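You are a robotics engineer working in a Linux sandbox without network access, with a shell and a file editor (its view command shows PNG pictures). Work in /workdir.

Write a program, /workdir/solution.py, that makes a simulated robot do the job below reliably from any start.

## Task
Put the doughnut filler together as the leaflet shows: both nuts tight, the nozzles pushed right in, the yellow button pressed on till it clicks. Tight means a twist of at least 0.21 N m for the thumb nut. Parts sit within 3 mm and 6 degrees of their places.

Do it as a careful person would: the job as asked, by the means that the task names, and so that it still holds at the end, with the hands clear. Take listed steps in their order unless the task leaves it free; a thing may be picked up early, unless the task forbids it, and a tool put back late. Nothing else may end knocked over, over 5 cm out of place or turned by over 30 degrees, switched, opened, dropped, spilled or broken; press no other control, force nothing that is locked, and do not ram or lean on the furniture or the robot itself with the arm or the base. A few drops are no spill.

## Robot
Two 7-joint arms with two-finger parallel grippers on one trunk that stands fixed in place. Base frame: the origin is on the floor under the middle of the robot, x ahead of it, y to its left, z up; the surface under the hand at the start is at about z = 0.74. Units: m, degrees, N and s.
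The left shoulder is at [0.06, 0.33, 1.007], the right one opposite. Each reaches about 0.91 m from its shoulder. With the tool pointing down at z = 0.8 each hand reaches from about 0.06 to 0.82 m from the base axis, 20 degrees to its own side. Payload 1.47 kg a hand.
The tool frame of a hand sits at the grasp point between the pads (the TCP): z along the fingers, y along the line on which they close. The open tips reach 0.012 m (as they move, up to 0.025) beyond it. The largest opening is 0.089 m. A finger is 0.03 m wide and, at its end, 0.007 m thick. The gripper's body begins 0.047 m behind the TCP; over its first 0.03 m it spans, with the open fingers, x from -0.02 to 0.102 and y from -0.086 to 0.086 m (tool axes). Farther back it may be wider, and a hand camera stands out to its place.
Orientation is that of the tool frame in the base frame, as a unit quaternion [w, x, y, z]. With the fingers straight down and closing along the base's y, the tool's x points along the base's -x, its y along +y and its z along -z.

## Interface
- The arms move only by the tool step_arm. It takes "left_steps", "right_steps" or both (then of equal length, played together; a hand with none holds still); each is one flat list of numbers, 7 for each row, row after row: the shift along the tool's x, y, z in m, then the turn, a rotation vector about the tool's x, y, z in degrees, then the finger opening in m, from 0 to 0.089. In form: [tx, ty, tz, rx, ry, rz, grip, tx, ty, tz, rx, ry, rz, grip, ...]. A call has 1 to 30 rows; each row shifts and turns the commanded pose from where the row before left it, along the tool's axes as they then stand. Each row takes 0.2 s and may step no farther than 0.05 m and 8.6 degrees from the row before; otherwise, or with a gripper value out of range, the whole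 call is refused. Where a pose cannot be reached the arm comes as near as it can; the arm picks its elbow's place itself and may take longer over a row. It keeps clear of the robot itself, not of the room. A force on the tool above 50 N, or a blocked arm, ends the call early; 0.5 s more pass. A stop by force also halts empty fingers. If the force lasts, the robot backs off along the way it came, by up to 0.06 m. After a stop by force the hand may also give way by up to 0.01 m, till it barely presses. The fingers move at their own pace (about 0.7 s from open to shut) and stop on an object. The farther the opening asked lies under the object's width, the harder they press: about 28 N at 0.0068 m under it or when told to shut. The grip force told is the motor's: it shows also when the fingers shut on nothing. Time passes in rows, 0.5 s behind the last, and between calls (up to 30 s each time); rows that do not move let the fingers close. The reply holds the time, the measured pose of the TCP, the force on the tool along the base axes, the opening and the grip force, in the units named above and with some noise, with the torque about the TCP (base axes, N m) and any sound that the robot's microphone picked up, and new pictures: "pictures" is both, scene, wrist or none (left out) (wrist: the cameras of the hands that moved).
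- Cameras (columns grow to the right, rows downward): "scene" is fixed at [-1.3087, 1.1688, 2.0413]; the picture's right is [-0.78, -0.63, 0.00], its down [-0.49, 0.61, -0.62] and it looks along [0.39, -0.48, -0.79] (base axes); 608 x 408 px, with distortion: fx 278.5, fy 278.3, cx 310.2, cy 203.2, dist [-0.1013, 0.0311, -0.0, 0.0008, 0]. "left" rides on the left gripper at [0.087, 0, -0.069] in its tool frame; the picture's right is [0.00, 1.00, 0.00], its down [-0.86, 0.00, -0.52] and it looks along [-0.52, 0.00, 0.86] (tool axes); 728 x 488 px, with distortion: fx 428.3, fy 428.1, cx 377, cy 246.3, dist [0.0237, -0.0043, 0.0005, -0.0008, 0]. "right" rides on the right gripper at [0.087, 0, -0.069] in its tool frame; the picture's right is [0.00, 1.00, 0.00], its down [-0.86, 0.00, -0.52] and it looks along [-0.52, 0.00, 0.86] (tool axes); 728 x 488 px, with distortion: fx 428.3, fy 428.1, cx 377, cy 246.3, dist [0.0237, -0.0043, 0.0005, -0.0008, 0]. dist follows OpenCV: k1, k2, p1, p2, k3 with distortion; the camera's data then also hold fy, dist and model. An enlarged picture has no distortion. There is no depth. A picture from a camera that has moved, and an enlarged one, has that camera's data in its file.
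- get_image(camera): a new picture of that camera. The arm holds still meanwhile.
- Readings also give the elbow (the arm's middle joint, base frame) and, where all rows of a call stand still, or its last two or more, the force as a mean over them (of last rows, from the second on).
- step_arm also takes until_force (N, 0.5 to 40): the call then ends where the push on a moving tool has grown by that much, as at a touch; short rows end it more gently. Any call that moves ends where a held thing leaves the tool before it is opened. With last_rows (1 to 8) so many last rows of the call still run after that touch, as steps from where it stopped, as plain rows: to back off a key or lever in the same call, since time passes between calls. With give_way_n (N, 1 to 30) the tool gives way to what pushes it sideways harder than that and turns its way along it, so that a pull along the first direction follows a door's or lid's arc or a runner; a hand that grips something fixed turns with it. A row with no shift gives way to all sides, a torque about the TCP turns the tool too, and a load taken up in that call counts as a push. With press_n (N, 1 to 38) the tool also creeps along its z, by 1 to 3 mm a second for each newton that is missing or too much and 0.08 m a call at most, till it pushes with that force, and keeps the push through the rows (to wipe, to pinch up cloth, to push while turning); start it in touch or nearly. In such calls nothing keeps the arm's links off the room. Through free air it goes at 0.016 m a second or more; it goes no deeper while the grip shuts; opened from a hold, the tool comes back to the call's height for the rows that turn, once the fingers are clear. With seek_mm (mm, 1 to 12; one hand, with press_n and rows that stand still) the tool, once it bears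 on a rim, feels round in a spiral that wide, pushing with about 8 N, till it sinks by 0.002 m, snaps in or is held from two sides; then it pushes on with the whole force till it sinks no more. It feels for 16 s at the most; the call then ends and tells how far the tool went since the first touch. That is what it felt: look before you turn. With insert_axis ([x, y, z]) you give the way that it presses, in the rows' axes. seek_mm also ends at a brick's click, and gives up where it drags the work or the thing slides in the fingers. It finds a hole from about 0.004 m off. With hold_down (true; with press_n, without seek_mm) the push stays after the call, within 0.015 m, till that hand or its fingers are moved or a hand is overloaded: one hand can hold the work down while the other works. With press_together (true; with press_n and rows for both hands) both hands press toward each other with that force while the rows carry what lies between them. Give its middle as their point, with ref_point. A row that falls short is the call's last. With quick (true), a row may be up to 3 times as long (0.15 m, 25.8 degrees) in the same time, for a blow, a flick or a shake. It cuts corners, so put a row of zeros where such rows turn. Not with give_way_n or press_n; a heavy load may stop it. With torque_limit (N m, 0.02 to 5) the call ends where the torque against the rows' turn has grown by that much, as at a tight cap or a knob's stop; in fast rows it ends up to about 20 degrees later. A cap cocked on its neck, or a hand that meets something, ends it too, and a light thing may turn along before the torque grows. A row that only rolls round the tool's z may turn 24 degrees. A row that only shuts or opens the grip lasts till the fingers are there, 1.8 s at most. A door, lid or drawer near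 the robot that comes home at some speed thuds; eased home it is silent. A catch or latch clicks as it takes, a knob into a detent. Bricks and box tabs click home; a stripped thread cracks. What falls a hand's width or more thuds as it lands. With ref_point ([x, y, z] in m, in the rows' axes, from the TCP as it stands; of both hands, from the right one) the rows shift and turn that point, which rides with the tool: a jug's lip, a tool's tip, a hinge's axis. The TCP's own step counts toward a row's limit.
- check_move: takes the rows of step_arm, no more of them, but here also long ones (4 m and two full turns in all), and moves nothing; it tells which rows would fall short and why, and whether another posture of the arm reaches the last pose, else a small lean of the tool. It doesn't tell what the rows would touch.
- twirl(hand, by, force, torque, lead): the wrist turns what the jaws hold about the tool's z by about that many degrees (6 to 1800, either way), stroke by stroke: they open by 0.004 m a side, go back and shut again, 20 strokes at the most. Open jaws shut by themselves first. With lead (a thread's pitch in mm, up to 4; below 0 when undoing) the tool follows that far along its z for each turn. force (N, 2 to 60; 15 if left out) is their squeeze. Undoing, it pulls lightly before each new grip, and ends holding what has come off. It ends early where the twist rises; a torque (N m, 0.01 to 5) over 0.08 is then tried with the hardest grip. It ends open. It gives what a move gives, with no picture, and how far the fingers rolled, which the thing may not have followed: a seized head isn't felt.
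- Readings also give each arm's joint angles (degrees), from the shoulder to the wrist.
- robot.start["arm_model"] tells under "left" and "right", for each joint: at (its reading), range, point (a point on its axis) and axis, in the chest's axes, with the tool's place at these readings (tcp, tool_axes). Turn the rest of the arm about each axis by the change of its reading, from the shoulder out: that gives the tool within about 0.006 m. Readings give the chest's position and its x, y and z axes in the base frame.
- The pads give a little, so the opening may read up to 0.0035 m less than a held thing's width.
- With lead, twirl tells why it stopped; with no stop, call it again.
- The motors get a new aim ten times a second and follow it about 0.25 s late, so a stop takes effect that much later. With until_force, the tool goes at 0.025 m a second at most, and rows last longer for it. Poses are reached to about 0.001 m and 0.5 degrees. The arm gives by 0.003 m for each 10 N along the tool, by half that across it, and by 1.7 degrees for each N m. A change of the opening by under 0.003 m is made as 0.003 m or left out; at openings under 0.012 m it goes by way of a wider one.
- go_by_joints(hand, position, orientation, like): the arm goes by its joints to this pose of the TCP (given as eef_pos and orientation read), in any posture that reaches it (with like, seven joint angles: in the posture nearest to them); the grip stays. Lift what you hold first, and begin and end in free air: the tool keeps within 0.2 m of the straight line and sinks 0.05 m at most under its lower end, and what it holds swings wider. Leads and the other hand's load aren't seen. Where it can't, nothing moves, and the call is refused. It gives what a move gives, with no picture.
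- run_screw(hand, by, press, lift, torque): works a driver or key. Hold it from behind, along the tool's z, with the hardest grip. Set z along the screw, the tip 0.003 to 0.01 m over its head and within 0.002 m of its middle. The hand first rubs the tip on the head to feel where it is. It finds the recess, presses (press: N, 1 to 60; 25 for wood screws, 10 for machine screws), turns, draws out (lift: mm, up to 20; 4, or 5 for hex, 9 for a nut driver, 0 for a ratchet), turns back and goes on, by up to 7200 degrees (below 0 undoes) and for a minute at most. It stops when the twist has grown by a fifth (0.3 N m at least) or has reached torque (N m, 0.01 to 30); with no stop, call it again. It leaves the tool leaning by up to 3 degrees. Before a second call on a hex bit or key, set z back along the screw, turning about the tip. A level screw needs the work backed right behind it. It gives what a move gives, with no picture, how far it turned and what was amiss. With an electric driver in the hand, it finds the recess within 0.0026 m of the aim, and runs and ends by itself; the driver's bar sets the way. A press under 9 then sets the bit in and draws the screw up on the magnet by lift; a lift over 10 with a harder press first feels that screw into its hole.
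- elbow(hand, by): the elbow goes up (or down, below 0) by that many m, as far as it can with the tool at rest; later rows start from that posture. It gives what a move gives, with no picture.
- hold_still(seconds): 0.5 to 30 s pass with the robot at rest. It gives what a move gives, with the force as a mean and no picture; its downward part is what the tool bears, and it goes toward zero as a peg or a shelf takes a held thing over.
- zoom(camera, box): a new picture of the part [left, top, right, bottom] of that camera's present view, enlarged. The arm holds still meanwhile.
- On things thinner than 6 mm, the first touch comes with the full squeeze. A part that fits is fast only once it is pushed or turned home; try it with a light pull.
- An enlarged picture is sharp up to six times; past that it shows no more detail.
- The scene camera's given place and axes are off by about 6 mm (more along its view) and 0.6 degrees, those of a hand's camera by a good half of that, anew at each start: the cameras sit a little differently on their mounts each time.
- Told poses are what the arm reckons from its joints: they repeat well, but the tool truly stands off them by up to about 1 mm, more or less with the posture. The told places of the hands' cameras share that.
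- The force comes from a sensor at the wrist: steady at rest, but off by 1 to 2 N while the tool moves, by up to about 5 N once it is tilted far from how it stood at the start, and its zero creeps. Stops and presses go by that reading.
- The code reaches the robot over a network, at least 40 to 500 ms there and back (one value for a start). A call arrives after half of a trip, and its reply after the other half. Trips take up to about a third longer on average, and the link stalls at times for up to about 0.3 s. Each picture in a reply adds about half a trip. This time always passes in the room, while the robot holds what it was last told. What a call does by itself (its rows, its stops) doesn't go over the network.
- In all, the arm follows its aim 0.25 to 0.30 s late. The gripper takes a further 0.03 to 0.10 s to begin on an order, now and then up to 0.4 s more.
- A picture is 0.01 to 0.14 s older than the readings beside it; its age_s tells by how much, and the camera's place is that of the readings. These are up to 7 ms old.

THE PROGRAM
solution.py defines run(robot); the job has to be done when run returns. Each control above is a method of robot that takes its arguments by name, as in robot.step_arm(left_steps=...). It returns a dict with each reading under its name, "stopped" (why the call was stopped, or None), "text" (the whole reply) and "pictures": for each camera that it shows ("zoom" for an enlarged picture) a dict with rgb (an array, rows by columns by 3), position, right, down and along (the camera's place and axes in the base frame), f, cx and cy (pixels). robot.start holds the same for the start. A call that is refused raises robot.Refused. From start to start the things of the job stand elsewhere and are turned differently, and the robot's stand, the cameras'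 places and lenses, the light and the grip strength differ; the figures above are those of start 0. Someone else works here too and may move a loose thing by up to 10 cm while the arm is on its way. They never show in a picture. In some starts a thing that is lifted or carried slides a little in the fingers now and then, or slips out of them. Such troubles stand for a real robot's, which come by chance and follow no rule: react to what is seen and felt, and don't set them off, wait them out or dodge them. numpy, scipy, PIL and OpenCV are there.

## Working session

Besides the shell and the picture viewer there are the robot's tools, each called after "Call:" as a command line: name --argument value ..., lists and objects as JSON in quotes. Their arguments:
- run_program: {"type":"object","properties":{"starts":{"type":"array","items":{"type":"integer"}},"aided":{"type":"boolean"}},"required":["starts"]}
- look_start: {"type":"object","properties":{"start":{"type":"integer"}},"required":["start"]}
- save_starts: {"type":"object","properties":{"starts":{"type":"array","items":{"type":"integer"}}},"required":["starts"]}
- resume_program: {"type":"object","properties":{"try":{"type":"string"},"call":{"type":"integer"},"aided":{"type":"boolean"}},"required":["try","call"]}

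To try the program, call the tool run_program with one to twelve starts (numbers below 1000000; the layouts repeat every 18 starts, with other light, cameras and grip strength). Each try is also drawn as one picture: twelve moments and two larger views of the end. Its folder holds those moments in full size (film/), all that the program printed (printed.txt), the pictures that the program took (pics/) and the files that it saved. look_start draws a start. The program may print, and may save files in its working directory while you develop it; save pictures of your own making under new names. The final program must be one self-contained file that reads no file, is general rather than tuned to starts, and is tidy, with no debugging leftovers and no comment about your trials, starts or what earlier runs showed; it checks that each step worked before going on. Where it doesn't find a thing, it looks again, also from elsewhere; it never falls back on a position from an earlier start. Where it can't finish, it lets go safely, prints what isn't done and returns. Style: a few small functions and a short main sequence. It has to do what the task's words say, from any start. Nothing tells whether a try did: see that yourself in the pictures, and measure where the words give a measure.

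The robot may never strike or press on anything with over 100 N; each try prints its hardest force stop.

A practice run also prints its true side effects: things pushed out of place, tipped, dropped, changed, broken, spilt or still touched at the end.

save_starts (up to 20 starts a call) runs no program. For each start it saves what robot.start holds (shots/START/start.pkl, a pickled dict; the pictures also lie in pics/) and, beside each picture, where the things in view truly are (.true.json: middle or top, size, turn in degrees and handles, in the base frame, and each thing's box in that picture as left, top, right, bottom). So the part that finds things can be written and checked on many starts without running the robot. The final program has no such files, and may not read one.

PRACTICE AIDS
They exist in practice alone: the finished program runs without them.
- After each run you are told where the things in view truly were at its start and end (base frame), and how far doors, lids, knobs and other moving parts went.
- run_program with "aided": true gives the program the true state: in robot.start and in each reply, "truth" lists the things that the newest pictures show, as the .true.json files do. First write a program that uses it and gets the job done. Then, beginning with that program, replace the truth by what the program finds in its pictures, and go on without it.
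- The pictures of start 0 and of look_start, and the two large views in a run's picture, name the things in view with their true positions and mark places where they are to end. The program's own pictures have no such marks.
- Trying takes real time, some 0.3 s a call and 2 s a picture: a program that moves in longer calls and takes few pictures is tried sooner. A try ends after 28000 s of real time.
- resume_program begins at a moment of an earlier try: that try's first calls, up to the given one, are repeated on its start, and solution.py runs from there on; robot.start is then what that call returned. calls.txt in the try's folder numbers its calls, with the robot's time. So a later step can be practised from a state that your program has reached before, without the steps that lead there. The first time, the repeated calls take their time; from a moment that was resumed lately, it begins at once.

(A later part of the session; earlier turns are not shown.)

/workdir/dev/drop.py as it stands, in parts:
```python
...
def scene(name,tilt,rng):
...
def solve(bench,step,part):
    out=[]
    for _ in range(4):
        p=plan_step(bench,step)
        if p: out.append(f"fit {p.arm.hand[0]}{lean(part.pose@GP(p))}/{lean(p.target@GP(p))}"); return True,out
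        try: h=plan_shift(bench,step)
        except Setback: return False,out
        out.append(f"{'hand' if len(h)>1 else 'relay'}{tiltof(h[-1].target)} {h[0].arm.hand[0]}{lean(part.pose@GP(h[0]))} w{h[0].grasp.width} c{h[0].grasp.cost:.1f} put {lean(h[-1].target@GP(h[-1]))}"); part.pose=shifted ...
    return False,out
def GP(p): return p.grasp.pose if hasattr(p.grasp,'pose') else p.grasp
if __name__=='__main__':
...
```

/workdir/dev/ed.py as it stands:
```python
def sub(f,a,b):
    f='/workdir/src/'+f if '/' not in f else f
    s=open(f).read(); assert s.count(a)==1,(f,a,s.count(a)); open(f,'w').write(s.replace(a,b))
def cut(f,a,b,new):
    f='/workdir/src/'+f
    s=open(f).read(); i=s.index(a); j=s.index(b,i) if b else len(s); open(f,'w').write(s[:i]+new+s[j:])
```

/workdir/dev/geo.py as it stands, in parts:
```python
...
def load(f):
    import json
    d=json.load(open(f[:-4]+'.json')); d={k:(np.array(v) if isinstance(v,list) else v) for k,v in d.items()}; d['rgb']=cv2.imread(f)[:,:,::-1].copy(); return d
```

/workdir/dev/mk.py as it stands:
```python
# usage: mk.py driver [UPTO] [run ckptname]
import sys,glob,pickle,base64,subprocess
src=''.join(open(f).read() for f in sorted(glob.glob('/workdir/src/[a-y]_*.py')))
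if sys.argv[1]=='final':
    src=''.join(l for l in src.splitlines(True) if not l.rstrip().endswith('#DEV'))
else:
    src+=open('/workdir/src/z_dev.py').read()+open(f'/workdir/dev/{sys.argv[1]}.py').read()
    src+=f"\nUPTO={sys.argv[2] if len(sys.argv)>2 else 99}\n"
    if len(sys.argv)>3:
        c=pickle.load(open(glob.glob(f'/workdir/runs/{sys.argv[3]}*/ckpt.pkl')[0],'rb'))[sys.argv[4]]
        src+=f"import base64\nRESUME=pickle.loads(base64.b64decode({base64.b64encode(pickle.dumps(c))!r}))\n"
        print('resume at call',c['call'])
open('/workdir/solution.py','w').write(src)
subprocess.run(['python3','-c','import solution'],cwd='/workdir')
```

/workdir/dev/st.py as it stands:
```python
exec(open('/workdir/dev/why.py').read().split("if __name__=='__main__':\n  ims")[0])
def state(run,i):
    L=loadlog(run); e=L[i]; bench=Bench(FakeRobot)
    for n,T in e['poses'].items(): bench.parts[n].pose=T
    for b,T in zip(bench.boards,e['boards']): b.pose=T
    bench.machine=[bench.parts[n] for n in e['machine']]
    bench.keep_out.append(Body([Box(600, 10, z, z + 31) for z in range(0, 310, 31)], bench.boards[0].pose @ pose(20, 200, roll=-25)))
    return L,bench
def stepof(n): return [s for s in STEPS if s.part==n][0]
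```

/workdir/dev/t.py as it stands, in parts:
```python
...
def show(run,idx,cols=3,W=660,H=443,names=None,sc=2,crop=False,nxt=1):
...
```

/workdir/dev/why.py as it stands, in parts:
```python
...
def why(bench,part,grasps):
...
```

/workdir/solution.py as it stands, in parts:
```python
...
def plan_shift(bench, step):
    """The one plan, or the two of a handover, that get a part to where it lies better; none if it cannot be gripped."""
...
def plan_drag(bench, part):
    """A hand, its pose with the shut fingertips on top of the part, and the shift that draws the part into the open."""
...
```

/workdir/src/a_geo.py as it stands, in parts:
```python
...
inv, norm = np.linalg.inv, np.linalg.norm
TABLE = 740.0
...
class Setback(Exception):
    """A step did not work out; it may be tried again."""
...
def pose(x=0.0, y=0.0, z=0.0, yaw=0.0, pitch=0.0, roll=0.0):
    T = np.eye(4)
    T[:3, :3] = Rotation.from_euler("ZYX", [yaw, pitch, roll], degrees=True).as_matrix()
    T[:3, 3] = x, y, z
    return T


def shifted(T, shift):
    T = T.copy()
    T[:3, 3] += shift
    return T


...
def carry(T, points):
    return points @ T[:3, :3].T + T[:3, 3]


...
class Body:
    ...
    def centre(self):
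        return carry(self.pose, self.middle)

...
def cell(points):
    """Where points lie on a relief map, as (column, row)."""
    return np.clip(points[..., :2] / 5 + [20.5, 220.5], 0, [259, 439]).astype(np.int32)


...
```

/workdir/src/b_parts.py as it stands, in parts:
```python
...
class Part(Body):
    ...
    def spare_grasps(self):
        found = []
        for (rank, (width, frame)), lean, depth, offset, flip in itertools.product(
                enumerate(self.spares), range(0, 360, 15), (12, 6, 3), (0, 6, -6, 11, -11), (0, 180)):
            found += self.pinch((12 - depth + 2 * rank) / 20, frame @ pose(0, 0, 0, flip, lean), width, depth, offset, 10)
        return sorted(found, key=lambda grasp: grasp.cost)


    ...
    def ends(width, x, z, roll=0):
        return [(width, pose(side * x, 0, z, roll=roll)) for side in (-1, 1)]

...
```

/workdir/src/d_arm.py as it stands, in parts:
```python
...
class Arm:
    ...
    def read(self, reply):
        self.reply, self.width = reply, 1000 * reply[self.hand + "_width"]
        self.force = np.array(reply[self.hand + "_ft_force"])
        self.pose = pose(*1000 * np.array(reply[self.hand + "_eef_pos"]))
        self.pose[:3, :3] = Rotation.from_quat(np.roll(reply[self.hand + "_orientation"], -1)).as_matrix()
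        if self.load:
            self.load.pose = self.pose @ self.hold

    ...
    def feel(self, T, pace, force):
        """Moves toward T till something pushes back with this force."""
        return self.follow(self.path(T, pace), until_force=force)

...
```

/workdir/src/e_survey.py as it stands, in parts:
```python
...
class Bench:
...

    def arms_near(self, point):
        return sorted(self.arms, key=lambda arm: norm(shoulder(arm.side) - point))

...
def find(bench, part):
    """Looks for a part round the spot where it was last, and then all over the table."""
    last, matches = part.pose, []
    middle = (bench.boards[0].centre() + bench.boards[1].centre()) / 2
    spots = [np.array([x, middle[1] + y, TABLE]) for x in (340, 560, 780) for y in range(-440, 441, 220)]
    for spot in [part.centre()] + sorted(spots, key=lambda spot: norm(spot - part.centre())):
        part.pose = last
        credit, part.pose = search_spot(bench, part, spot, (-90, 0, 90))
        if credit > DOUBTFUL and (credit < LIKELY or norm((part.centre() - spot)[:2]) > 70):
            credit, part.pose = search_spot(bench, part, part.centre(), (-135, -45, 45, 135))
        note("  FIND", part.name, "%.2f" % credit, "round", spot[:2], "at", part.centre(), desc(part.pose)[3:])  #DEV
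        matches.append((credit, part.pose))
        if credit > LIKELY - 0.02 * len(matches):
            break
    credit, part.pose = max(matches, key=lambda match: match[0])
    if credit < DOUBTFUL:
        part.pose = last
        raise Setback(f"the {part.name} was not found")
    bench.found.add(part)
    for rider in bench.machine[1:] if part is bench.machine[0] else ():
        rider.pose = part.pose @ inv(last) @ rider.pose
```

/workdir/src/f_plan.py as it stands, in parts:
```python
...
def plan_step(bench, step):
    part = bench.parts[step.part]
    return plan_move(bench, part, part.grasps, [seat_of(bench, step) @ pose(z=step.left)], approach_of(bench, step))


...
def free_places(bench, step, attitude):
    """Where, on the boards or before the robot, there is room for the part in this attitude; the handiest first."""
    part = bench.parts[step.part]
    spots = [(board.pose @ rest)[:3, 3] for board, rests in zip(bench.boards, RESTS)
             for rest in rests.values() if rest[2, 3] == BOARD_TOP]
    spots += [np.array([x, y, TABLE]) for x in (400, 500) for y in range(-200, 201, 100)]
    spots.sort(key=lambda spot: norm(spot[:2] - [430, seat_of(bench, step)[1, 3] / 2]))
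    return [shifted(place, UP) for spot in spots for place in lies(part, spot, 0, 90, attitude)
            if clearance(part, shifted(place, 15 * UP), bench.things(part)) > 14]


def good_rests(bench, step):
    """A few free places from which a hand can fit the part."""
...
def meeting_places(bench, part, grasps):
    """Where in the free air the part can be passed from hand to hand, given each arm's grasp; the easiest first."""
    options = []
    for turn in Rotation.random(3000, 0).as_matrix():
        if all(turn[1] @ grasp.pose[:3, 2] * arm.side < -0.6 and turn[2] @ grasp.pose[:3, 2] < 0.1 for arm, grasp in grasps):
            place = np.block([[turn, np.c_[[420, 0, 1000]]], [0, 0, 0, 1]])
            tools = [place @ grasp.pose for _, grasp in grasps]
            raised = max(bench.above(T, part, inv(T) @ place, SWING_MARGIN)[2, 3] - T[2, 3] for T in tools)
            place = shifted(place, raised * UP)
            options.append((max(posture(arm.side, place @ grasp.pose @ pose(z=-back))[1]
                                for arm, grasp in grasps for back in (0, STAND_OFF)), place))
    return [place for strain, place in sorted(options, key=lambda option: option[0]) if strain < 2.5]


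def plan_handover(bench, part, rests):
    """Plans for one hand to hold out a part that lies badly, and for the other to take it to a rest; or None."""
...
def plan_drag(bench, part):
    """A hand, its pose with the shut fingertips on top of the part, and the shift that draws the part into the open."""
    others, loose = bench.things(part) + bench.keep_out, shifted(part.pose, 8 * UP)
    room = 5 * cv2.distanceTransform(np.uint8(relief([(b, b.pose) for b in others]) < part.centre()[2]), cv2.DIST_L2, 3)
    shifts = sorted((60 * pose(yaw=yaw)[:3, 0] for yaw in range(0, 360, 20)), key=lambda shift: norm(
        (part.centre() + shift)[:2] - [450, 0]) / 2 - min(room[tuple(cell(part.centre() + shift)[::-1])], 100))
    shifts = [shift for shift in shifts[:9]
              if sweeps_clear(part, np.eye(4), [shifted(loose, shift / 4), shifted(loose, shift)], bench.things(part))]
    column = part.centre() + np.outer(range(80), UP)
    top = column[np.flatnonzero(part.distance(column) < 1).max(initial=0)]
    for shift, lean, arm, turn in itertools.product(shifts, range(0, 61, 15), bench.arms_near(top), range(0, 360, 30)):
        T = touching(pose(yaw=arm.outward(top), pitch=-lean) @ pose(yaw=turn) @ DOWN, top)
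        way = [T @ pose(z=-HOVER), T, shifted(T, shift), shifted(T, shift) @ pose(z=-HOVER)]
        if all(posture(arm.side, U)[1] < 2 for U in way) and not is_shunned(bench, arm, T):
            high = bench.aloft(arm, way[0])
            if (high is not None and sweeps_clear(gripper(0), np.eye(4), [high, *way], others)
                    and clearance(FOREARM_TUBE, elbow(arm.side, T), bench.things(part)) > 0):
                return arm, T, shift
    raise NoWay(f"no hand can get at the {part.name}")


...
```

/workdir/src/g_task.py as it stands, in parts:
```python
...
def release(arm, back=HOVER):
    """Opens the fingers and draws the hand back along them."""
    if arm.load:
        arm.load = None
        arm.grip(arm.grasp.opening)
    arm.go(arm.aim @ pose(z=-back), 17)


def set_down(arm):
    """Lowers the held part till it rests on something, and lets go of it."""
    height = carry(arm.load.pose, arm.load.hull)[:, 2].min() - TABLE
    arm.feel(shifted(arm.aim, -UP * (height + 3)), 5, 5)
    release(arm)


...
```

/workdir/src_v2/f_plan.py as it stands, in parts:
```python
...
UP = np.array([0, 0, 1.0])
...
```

```bash
cd /workdir; grep -v "  find " runs/028_start100/notes.txt | sed -E 's/ +/ /g' | cut -c1-170
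```

```text
[58 208s] FIND block 0.69 round [808. 98.] at [808.57 98.33 775.21] [ -63.3 7.7 -175.93]
[58 208s] == block 10:39:42 cpu 61
[58 208s] drag left [ 809.18 107.86 823.93 -133.76 14.48 -153.43] [-30. -51.96 0. ]
[62 245s] touched [1.24 1.36 0.26 0.16 0.09 0.07] [0.1 0.1 1.6]
[63 248s] dragged [-31.08 -56.06 -9.83] [-0.5 -2. 6.9] 
[64 250s] go: off by 7.9
[73 271s] FIND block 0.79 round [808.57 98.33] at [794.98 71.13 772.72] [ -54.39 5.95 -175.5 ]
[73 271s] shift 2 to [400. -0. 741. 90. 0. 0.]
[76 310s] pick block left lean 10 view 6 q 0.67 moved [ 0.04 -0.18 0.01 -0.05 -0. -0.01]
[79 315s] gripped 55.9 27.4 force [-0.2 0. 0.4] off [ 0.39 -0.59 0.13 -0.01 -0.14 -0.29]
[80 316s] held view 7 q 0.67 side [-0. 0.27 -0. -0.99 0. 0. ] seen [-0.16 -0.22 -0.4 0.42 0.27 -0.1 ]
[81 319s] lifted 55.9 force [ 0.4 -0.1 -5.4]
[88 335s] handover view 8 q 0.84 moved [ 5.71 1.51 0.92 0.85 -0.98 0.11] [ 0.9 -0.2 -3.8] [ 0.5 -3.1 0.3]
[91 340s] gripped 55.9 28.6 force [ 0.2 -3.7 0.5] off [ 0.2 0.32 -0.18 -0.13 0. -0.18]
[98 363s] carried [307. 232. 157. 121. 106. 89. 96. 108. 115. 117. 116. 110. 103. 96. 87. 78.] off 0.5 [ 44.3 14.3 -0.1 127. 0. 38.7 134.1]
[120 440s] FIND block 0.32 round [399.91 -0.02] at [465.13 164.09 769.24] [89.97 -0.38 96.81]
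[128 491s] FIND block 0.32 round [340. -19.08] at [337.57 70.54 799.82] [-94.52 25.72 172.77]
[144 590s] FIND block 0.34 round [560. -19.08] at [675.61 -0.4 821.72] [-78.4 -0. 0. ]
[152 641s] FIND block 0.13 round [340. 200.92] at [394.91 0.26 761. ] [92.07 -0. 0. ]
[169 742s] FIND block 0.22 round [ 340. -239.08] at [ 360.54 -246.02 765.85] [ 90.03 0.11 100.54]
[186 843s] FIND block 0.36 round [560. 200.92] at [674.95 -1.69 821.72] [-78.54 0. -0. ]
[203 944s] FIND block 0.34 round [ 560. -239.08] at [676.19 -1.94 821.72] [-78.53 0. 0. ]
[219 1042s] FIND block 0.35 round [780. -19.08] at [676.13 -1.36 821.72] [-78.53 -0. 0. ]
[227 1092s] FIND block 0.10 round [340. 420.92] at [399.91 -0.02 761. ] [90. 0. 0.]
[244 1194s] FIND block 0.35 round [780. 200.92] at [676.24 -1.68 821.72] [-78.55 0. 0. ]
[244 1194s] SETBACK no hand can get at the block [674.95 -1.69 800.72 -78.54 0. -0. ]
[251 1240s] FIND block 0.31 round [674.95 -1.69] at [675.25 -2.25 821.72] [-78.66 0. 0. ]
[267 1339s] FIND block 0.35 round [780. -19.08] at [676.24 -1.55 821.72] [-78.54 -0. 0. ]
[283 1436s] FIND block 0.34 round [560. -19.08] at [675.43 -0.6 821.72] [-78.73 0. 0. ]
[301 1540s] FIND block 0.34 round [780. 200.92] at [676.32 -1.88 821.72] [-78.54 0. 0. ]
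[318 1640s] FIND block 0.47 round [560. 200.92] at [465.39 333.59 773.86] [89.78 -1.73 96.78]
[318 1640s] shift 2 to [ 400. -100. 741. 0. 0. 0.]
[321 1677s] pick block left lean 7 view 98 q 0.22 moved [ 0.06 0.36 3.05 0.07 -0.56 -0.02]
[324 1682s] gripped 33.7 0.1 force [0.5 0.1 0.1] off [-0.49 -0.06 0.13 -0.1 -0.16 0.21]
[324 1682s] SETBACK the block is not between the fingers [447.6 333.64 776.33 89.22 -1.73 96.78]
[343 1749s] FIND block 0.31 round [468.46 333.43] at [508.83 512.14 761. ] [ -89.84 -0. -180. ]
[359 1845s] FIND block 0.34 round [560. 420.92] at [453.7 584.64 775.49] [-89.66 2.55 108.42]
[366 1892s] FIND block 0.19 round [340. 420.92] at [469.99 335.42 772.64] [ 90.13 -0.48 100.67]
[382 1990s] FIND block 0.44 round [560. 200.92] at [464.95 321.72 770.61] [90.24 1.11 96.38]
[382 1990s] shift 2 to [ 400. -100. 741. 0. 0. 0.]
[385 2024s] pick block left lean 7 view 123 q 0.33 moved [ 0.82 0.48 4.15 0.06 -0.57 0.01]
[387 2028s] met None [-0.17 -2.42 -3.71 -0.07 0.05 0.55]
[387 2028s] SETBACK the fingers met something on the way to the block [448.25 322.52 772.95 89.66 1.11 96.38]
[406 2101s] FIND block 0.36 round [469.12 322.35] at [677.13 -0.85 821.72] [-78.96 0. -0. ]
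[422 2199s] FIND block 0.19 round [560. 420.92] at [456.28 550.81 778.83] [ 90.17 9.42 176.59]
[438 2297s] FIND block 0.36 round [560. 200.92] at [674.84 -1.33 821.72] [-78.47 -0. 0. ]
[445 2343s] FIND block 0.14 round [340. 420.92] at [470.12 323.26 771.66] [ 90.45 -1.34 101.34]
[452 2387s] FIND block 0.15 round [340. 200.92] at [468.94 321.48 769.91] [ 90.07 -0.57 100.63]
[459 2429s] FIND block 0.16 round [780. 420.92] at [641.73 507.47 778.99] [-139.09 0.35 121.79]
[476 2524s] FIND block 0.35 round [780. 200.92] at [676.27 -1.78 821.72] [-78.55 0. 0. ]
[493 2625s] FIND block 0.46 round [560. -19.08] at [465.15 323.83 769.02] [89.8 -1.64 97.42]
[493 2625s] shift 2 to [400. 0. 741. 180. 0. 0.]
[496 2662s] pick block left lean 8 view 168 q 0.19 moved [ 2.65 0.33 3.14 0.08 -0.63 -0.02]
[499 2666s] gripped 33.7 0.1 force [ 0.9 -0.1 -0.1] off [-0.18 -0.28 0.17 -0.01 -0.03 0.05]
[499 2666s] SETBACK the block is not between the fingers [444.33 323.83 771.73 89.8 -1.64 97.42]
[518 2734s] FIND block 0.39 round [465.15 323.83] at [539. 277.2 793.28] [89.77 -0.33 71.63]
[525 2781s] FIND block 0.25 round [560. 420.92] at [467.69 323.57 765.39] [ 90.28 0.94 104.87]
[541 2881s] FIND block 0.36 round [560. 200.92] at [456.92 356.65 761. ] [ -89.95 -0. -180. ]
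[548 2928s] FIND block 0.16 round [340. 420.92] at [466.36 322.76 777.57] [91.26 -2.54 97.63]
[555 2975s] FIND block 0.23 round [340. 200.92] at [466.03 321.37 768. ] [89.85 0. 90. ]
[562 3022s] FIND block 0.23 round [780. 420.92] at [643.08 523.94 761. ] [ 49.39 0. -180. ]
[579 3124s] FIND block 0.34 round [780. 200.92] at [676.27 -1.66 821.72] [-78.55 -0. 0. ]
[596 3225s] FIND block 0.47 round [560. -19.08] at [465.2 324.67 769.02] [89.82 -1.69 97.34]
[596 3225s] shift 2 to [400. 0. 741. 180. 0. 0.]
[599 3260s] pick block left lean 7 view 209 q 0.17 moved [-0.42 0.33 2.49 0.06 -0.49 -0.01]
[602 3265s] gripped 34.0 0.0 force [ 1.4 -0.6 -0.4] off [ 0.41 0.42 0.01 0.01 -0.09 0.04]
[602 3265s] SETBACK the block is not between the fingers [444.37 324.66 771.7 89.82 -1.69 97.34]
[612 3287s] FIND block 0.53 round [465.2 324.67] at [532.43 317.28 801.3 ] [-90.33 -0.09 98.92]
[612 3287s] shift 2 to [ 400. -100. 741. 0. 0. 0.]
[615 3321s] pick block left lean 9 view 213 q 0.21 moved [-0.91 0.43 2.74 0.05 -0.31 -0. ]
[618 3325s] gripped 34.0 0.1 force [ 1.1 -0.1 -0.1] off [0.16 0.12 0.15 0.16 0.19 0. ]
[618 3325s] SETBACK the block is not between the fingers [550.4 318.09 804.55 -90.65 -0.09 98.92]
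[637 3398s] FIND block 0.25 round [529.66 318.32] at [673.93 -2.47 822.94] [-78.34 -0.05 8.89]
[644 3445s] FIND block 0.21 round [560. 420.92] at [529.83 317.89 801. ] [-90.55 -0. 90. ]
[660 3544s] FIND block 0.44 round [560. 200.92] at [464.5 341.61 767.23] [90. -0.25 96.81]
[667 3590s] FIND block 0.22 round [340. 420.92] at [531.54 315.72 801. ] [-91.68 0. 90. ]
[674 3638s] FIND block 0.21 round [340. 200.92] at [524.43 320.04 799.79] [-91.47 -1.72 106.62]
[681 3685s] FIND block 0.16 round [780. 420.92] at [641.25 507.34 777.81] [-139.02 0.91 121.42]
[698 3788s] FIND block 0.35 round [780. 200.92] at [676.24 -1.49 821.72] [-78.54 -0. 0. ]
[714 3885s] FIND block 0.33 round [560. -19.08] at [675.75 -0.49 821.72] [-78.47 -0. 0. ]
[721 3932s] FIND block 0.17 round [340. -19.08] at [ 331.04 -114.44 753.37] [-89.92 -0.77 171.09]
[737 4030s] FIND block 0.34 round [780. -19.08] at [676.38 -1.91 821.72] [-78.52 0. 0. ]
[737 4030s] shift 2 to [400. 0. 741. 0. 0. 0.]
[741 4069s] pick block left lean 16 view 264 q 0.41 moved [-2.45 0.03 0.17 -0. 0. 0. ]
[744 4074s] gripped 34.0 0.0 force [ 1.5 -0.2 0.2] off [-0.32 0.01 0.13 0.26 -0.03 -0.01]
[744 4074s] SETBACK the block is not between the fingers [443.82 339.15 769.72 90. -0.25 96.81]
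[747 4078s] CRASH
[747 4078s] == end 12:17:58 cpu 3694
```

```bash
cd /workdir; export OMP_NUM_THREADS=1; ls runs/028_start100 | head -20; cat > /tmp/s.py <<'E'
exec(open('/workdir/dev/t.py').read())
show('028_start100',[9,10,11],3,nxt=0)
E
python3 /tmp/s.py
```

```text
calls.txt
ckpt.pkl
film
film.png
finds.pkl
log.pkl
notes.txt
pics
printed.txt
solution.py
```

View /workdir/dev/a.png

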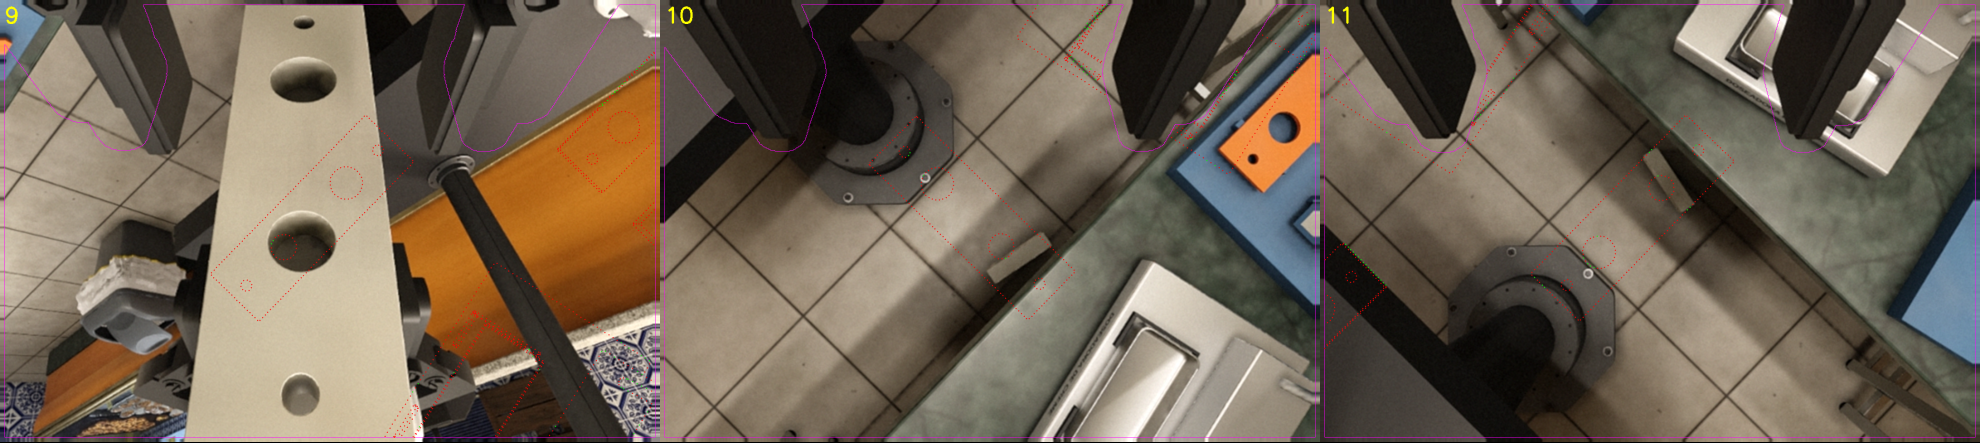

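```bash
cd /workdir; export OMP_NUM_THREADS=1; cat > /tmp/e.py <<'E'
exec(open('/workdir/dev/ed.py').read())
sub('e_survey.py','''    def arms_near(self''','''    def spot(self, share, back):
        """A point of the table, this share of the way from one board to the other and so far behind their middles."""
        return carry((1 - share) * self.boards[0].pose + share * self.boards[1].pose, np.array([0, back, 0]))

    def arms_near(self''')
cut('e_survey.py','''    middle = (bench.boards[0].centre()''','''    for spot in [part.centre()]''','''    spots = [bench.spot(share, back) for share in np.linspace(-0.2, 1.2, 5) for back in (-100, 100, 280)]
''')
sub('f_plan.py','Where, on the boards or before the robot,','Where, on the boards or between them,')
sub('f_plan.py','''    spots += [np.array([x, y, TABLE]) for x in (400, 500) for y in range(-200, 201, 100)]
''','''    spots += [bench.spot(share, back) for share in np.linspace(0.3, 0.7, 5) for back in (-120, -50)]
''')
sub('f_plan.py','''    shifts = sorted((60 * pose(yaw=yaw)[:3, 0] for yaw in range(0, 360, 20)), key=lambda shift: norm(
        (part.centre() + shift)[:2] - [450, 0]) / 2 - min(room[tuple(cell(part.centre() + shift)[::-1])], 100))
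    shifts = [shift for shift in shifts[:9]
''','''    ends = [part.centre() + 60 * pose(yaw=yaw)[:3, 0] for yaw in range(0, 360, 20)]
    ends.sort(key=lambda end: norm(end - bench.spot(0.5, -60)) - min(room[tuple(cell(end)[::-1])], 100) * 1.5)
    shifts = [shift for shift in ends[:9] - part.centre()
''')
sub('f_plan.py','np.c_[[420, 0, 1000]]','np.c_[[500, 0, 1000]]')
sub('g_task.py','tries=7','tries=6')
sub('g_task.py','''    arm.feel(shifted(arm.aim, -UP * (height + 3)), 5, 5)
    release(arm)''','''    if not arm.feel(shifted(arm.aim, -UP * (height + 10)), 5, 5):
        raise Setback(f"there is nothing under the {arm.load.name}")
    release(arm)''')
E
python3 /tmp/e.py; grep -n "def plan_drag" -A12 src/f_plan.py; (timeout 560 python3 dev/drop.py 5 7 block:180 block:90 plate:180 pan:180 pan:90 lid:144 > /tmp/d1 & timeout 560 python3 dev/drop.py 5 7 valve:102 nut_1:71 nozzle_2:90 plunger:90 hopper:65 button:180 > /tmp/d2; wait); cat /tmp/d1 /tmp/d2
```

```text
179:def plan_drag(bench, part):
180-    """A hand, its pose with the shut fingertips on top of the part, and the shift that draws the part into the open."""
181-    others, loose = bench.things(part) + bench.keep_out, shifted(part.pose, 8 * UP)
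182-    room = 5 * cv2.distanceTransform(np.uint8(relief([(b, b.pose) for b in others]) < part.centre()[2]), cv2.DIST_L2, 3)
183-    ends = [part.centre() + 60 * pose(yaw=yaw)[:3, 0] for yaw in range(0, 360, 20)]
184-    ends.sort(key=lambda end: norm(end - bench.spot(0.5, -60)) - min(room[tuple(cell(end)[::-1])], 100) * 1.5)
185-    shifts = [shift for shift in ends[:9] - part.centre()
186-              if sweeps_clear(part, np.eye(4), [shifted(loose, shift / 4), shifted(loose, shift)], bench.things(part))]
187-    column = part.centre() + np.outer(range(80), UP)
188-    top = column[np.flatnonzero(part.distance(column) < 1).max(initial=0)]
189-    for shift, lean, arm, turn in itertools.product(shifts, range(0, 61, 15), bench.arms_near(top), range(0, 360, 30)):
190-        T = touching(pose(yaw=arm.outward(top), pitch=-lean) @ pose(yaw=turn) @ DOWN, top)
191-        way = [T @ pose(z=-HOVER), T, shifted(T, shift), shifted(T, shift) @ pose(z=-HOVER)]
block:180 5/5 relays 5 48s
block:90 5/5 relays 5 48s
plate:180 5/5 relays 5 48s
pan:180 5/5 relays 5 35s
pan:90 5/5 relays 5 46s
valve:102 5/5 relays 7 291s
nut_1:71 5/5 relays 2 164s
nozzle_2:90 5/5 relays 1 26sTraceback (most recent call last):
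  File "/workdir/dev/drop.py", line 35, in <module>
    good,out=solve(bench,step,part); ok+=good; rel+=len(out)-1
             ~~~~~^^^^^^^^^^^^^^^^^
  File "/workdir/dev/drop.py", line 25, in solve
    out.append(f"{'hand' if len(h)>1 else 'relay'}{tiltof(h[-1].target)} {h[0].arm.hand[0]}{lean(part.pose@GP(h[0]))} w{h[0].grasp.width} c{h[0].grasp.cost:.1f} put {lean(h[-1].target@GP(h[-1]))}"); part.pose=shifted(h[-1].target,-UP)
                                                          ~^^^^
IndexError: list index out of range
Traceback (most recent call last):
  File "/workdir/dev/drop.py", line 35, in <module>
    good,out=solve(bench,step,part); ok+=good; rel+=len(out)-1
             ~~~~~^^^^^^^^^^^^^^^^^
  File "/workdir/dev/drop.py", line 25, in solve
    out.append(f"{'hand' if len(h)>1 else 'relay'}{tiltof(h[-1].target)} {h[0].arm.hand[0]}{lean(part.pose@GP(h[0]))} w{h[0].grasp.width} c{h[0].grasp.cost:.1f} put {lean(h[-1].target@GP(h[-1]))}"); part.pose=shifted(h[-1].target,-UP)
                                                          ~^^^^
IndexError: list index out of range
```

```bash
cd /workdir; export OMP_NUM_THREADS=1; python3 - <<'E'
exec(open('/workdir/dev/ed.py').read())
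sub('/workdir/dev/drop.py','''        try: h=plan_shift(bench,step)
        except Setback: return False,out
''','''        h=plan_shift(bench,step)
        if not h:
            try: a,T,s=plan_drag(bench,part); out.append('drag'); part.pose=shifted(part.pose,s/2); continue
            except Setback: return False,out
''')
E
(timeout 500 python3 dev/drop.py 5 7 lid:144 hopper:65 > /tmp/d1 & timeout 500 python3 dev/mock.py 4 13 > /tmp/d2 2>&1; wait); cat /tmp/d1; tail -8 /tmp/d2 | cut -c1-200; python3 dev/mk.py final; python3 -m pyflakes solution.py 2>&1 | head; wc solution.py;  python3 dev/mk.py r6
```

```text
    for st in STEPS: attempt(bench,bench.parts[st.part],lambda: fit_part(bench,st),2)
                                                                ~~~~~~~~^^^^^^^^^^
  File "<string>", line 402, in fit_part
  File "<string>", line 292, in place
  File "<string>", line 48, in pick_up
AttributeError: 'Dummy' object has no attribute 'unmasked'
pull room 61.86315740601173 {0: 0}
layout 13 sim 17 calls 8 cpu 11
python3.13: No module named pyflakes
 1759 10996 85993 solution.py
```

```bash
cd /workdir; export OMP_NUM_THREADS=1; cat dev/mock.py; (timeout 280 python3 dev/drop.py 5 7 lid:144 -v > /tmp/d1 & timeout 280 python3 dev/drop.py 5 7 hopper:65 plunger:90 -v > /tmp/d2 2>&1; wait); cat /tmp/d1 /tmp/d2
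```

```text
# kinematic dry run: python3 dev/mock.py layout...
exec(open('/workdir/dev/lay.py').read().split("if __name__")[0])
import traceback
NOTWIRL=False; VERB='-v' in sys.argv
def DROP(arm,poses): return False
def odd(arm): return ''
def checkpoint(*a): pass
def note(*a):
    if VERB or str(a[0]).startswith(('  carry by','relay','pull','  SETB')): print(*a)
class Dummy: index=0
def fit(*a,**k): return 0.8
def find(bench,part):
    on=min(b.distance(np.array([[*part.centre()[:2],750]]))[0] for b in bench.boards)<0
    if part.name!='base': part.pose=shifted(part.pose,UP*(TABLE+BOARD_TOP*on-carry(part.pose,part.hull)[:,2].min()))
class Mock:
    class Refused(Exception): pass
    def __init__(s,bench):
        s.b=bench; s.T={a.hand:a.pose for a in bench.arms}; s.w={a.hand:89. for a in bench.arms}; s.t=0; s.q={h:list(FakeRobot.start[h+'_joint angles']) for h in s.T}; s.calls=0
    def reply(s,stopped=None,text=''):
        s.calls+=1; s.t+=0.7
        r=dict(stopped=stopped,text=text,time_s=s.t); r['fingers rolled']=900
        for h,T in s.T.items():
            q,_=posture(1 if h=='left' else -1,T)
            if q is not None: s.q[h]=list(q)
            r.update({h+'_eef_pos':T[:3,3]/1000,h+'_orientation':np.roll(Rotation.from_matrix(T[:3,:3]).as_quat(),1),h+'_width':s.w[h]/1000,h+'_ft_force':[0,0,0],h+'_moment':[0,0,0],h+'_grasp_force':0,h+'_joint angles':s.q[h]})
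        return r
    def step_arm(s,left_steps=None,right_steps=None,pictures=None,**o):
        h='left' if left_steps else 'right'; rows=np.reshape(left_steps or right_steps,(-1,7)); assert 1<=len(rows)<=30
        for r in rows:
            assert norm(r[:3])<=0.05 and (norm(r[3:6])<=8.6 or (norm(r[3:5])<1e-6 and abs(r[5])<24)),r
            s.T[h]=s.T[h]@twisted(np.r_[r[:3]*1000,r[3:6]]); s.t+=0.2
        p=min(s.b.parts.values(),key=lambda p:p.distance(s.T[h][None,:3,3]+s.T[h][None,:3,2]*(fingertip(p.width)-3))[0])
        a=s.b.arms[h=='right']; p=a.load or p
        s.w[h]=max(rows[-1,6]*1000,p.width if (a.load or p.distance(s.T[h][None,:3,3]+s.T[h][None,:3,2]*(fingertip(p.width)-3))[0]<30) else 0)
        return s.reply(text='heard: snap' if o.get('press_n',0)>=20 else '')
    def go_by_joints(s,hand,position,orientation,like):
        T=pose(*1000*np.array(position)); T[:3,:3]=Rotation.from_quat(np.roll(orientation,-1)).as_matrix(); s.T[hand]=T; s.t+=4; return s.reply()
    def twirl(s,hand,**k): s.t+=150; s.w[hand]=42; return s.reply('the twist at the wrist rose to the torque asked for')
Arm.look=lambda s:(s.play(np.zeros((1,6)),s.aim),Dummy())[1]
if __name__=='__main__':
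  for n in [int(a) for a in sys.argv[1:] if a[0]!='-']:
    bench,th=layout(n); m=Mock(bench); t=time.time()
    for a in bench.arms: a.robot=m
    try:
        attempt(bench,bench.machine[0],lambda: bring_base_near(bench),2)
        for st in STEPS: attempt(bench,bench.parts[st.part],lambda: fit_part(bench,st),2)
        let_go(bench)
    except Exception: traceback.print_exc()
    print('layout',n,'sim %.0f calls %d cpu %.0f'%(m.t,m.calls,time.time()-t),flush=True)
    0 lay 17 [ 542. -107.  804.] axis 85 near 7 True ['fit r51/15'] 11s
    1 lay 15 [ 644. -389.  804.] axis -175 near 15 True ['fit r52/15'] 3s
    2 lay 5 [ 804. -327.  804.] axis 50 near 15 True ['fit r27/60'] 2s
    3 lay 13 [ 555. -323.  804.] axis 150 near 7 True ['fit l35/30'] 10s
    4 lay 9 [607. -19. 804.] axis -20 near 1 True ['fit r23/45'] 3s
hopper:65 5/5 relays 0 29s
    0 lay 17 [497. -81. 770.] axis 85 near 15 True ['fit r45/45'] 5s
    1 lay 15 [ 553. -359.  770.] axis -175 near 15 True ['fit r60/30'] 1s
    2 lay 5 [ 714. -291.  770.] axis 50 near 15 True ['hand0 r15 w15.2 c0.6 put 0', 'fit l0/0'] 23s
    3 lay 13 [ 480. -304.  770.] axis 150 near 5 True ['drag', 'drag', 'fit l30/60'] 103s
    4 lay 9 [521.   2. 770.] axis -20 near 3 True ['fit r30/60'] 1s
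plunger:90 5/5 relays 3 134s
```

```bash
cd /workdir; export OMP_NUM_THREADS=1; sed -i 's/^class Dummy: index=0/class Dummy:\n    index=0\n    def unmasked(s): return s/; s/return s.reply(text=.heard: snap. if/return s.reply("force" if o.get("until_force")==5 and abs(rows[:,:3]).max()>0.0026 else None,text="heard: snap" if/' dev/mock.py; cat > /tmp/s.py <<'E'
exec(open('/workdir/dev/st.py').read())
_m=meeting_places
def meeting_places(*a):
    t=time.time(); r=_m(*a); print('  meet',len(r),'%.1f'%(time.time()-t),flush=True); return r
for i in range(4):
    s,bench,step,part=scene('lid',144,np.random.default_rng([7,i])); t=time.time()
    print(s,part.centre(),part.pose[:3,2],plan_step(bench,step) is not None,time.time()-t,flush=True)
    r=good_rests(bench,step); print(len(r),time.time()-t,flush=True)
    p=plan_handover(bench,part,r); print(p is not None,time.time()-t,flush=True)
    if not p: print(why(bench,part,part.spare_grasps[::3]))
E
(timeout 400 python3 /tmp/s.py > /tmp/d1 & timeout 400 python3 dev/mock.py 4 13 > /tmp/d2 2>&1; wait); head -40 /tmp/d1; tail /tmp/d2
```

```text
17 [603.86 -70.39 783.11] [ 0.1   0.58 -0.81] False 0.11640787124633789
6 3.7056593894958496
False 128.62574219703674
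[('right reach', 520), ('left sweep', 291), ('hit hopper', 208), ('left reach', 168), ('hit button,hopper', 168), ('hit button', 50), ('hit board', 44), ('right sweep', 17), ('hit board,hopper', 14)]
15 [ 643.65 -265.    783.11] [-0.59 -0.05 -0.81] False 0.09570956230163574
6 2.925074577331543
  meet 19 0.1
True 9.118843078613281
5 [ 806.61 -194.6   783.11] [ 0.38  0.45 -0.81] False 0.0551915168762207
6 16.04077982902527
False 26.925024271011353
[('left reach', 740), ('right reach', 740)]
13 [ 531.62 -208.41  783.11] [-0.25 -0.53 -0.81] False 0.05278635025024414
6 1.5776586532592773
  meet 19 0.1
True 12.905246496200562
pull room 42.88867424044979 {0: 0}
layout 4 sim 758 calls 272 cpu 44
pull room 61.86315740601173 {0: 0}
layout 13 sim 770 calls 266 cpu 30
```

```bash
cd /workdir; python3 dev/mk.py r6
```

```text
(no output)
```

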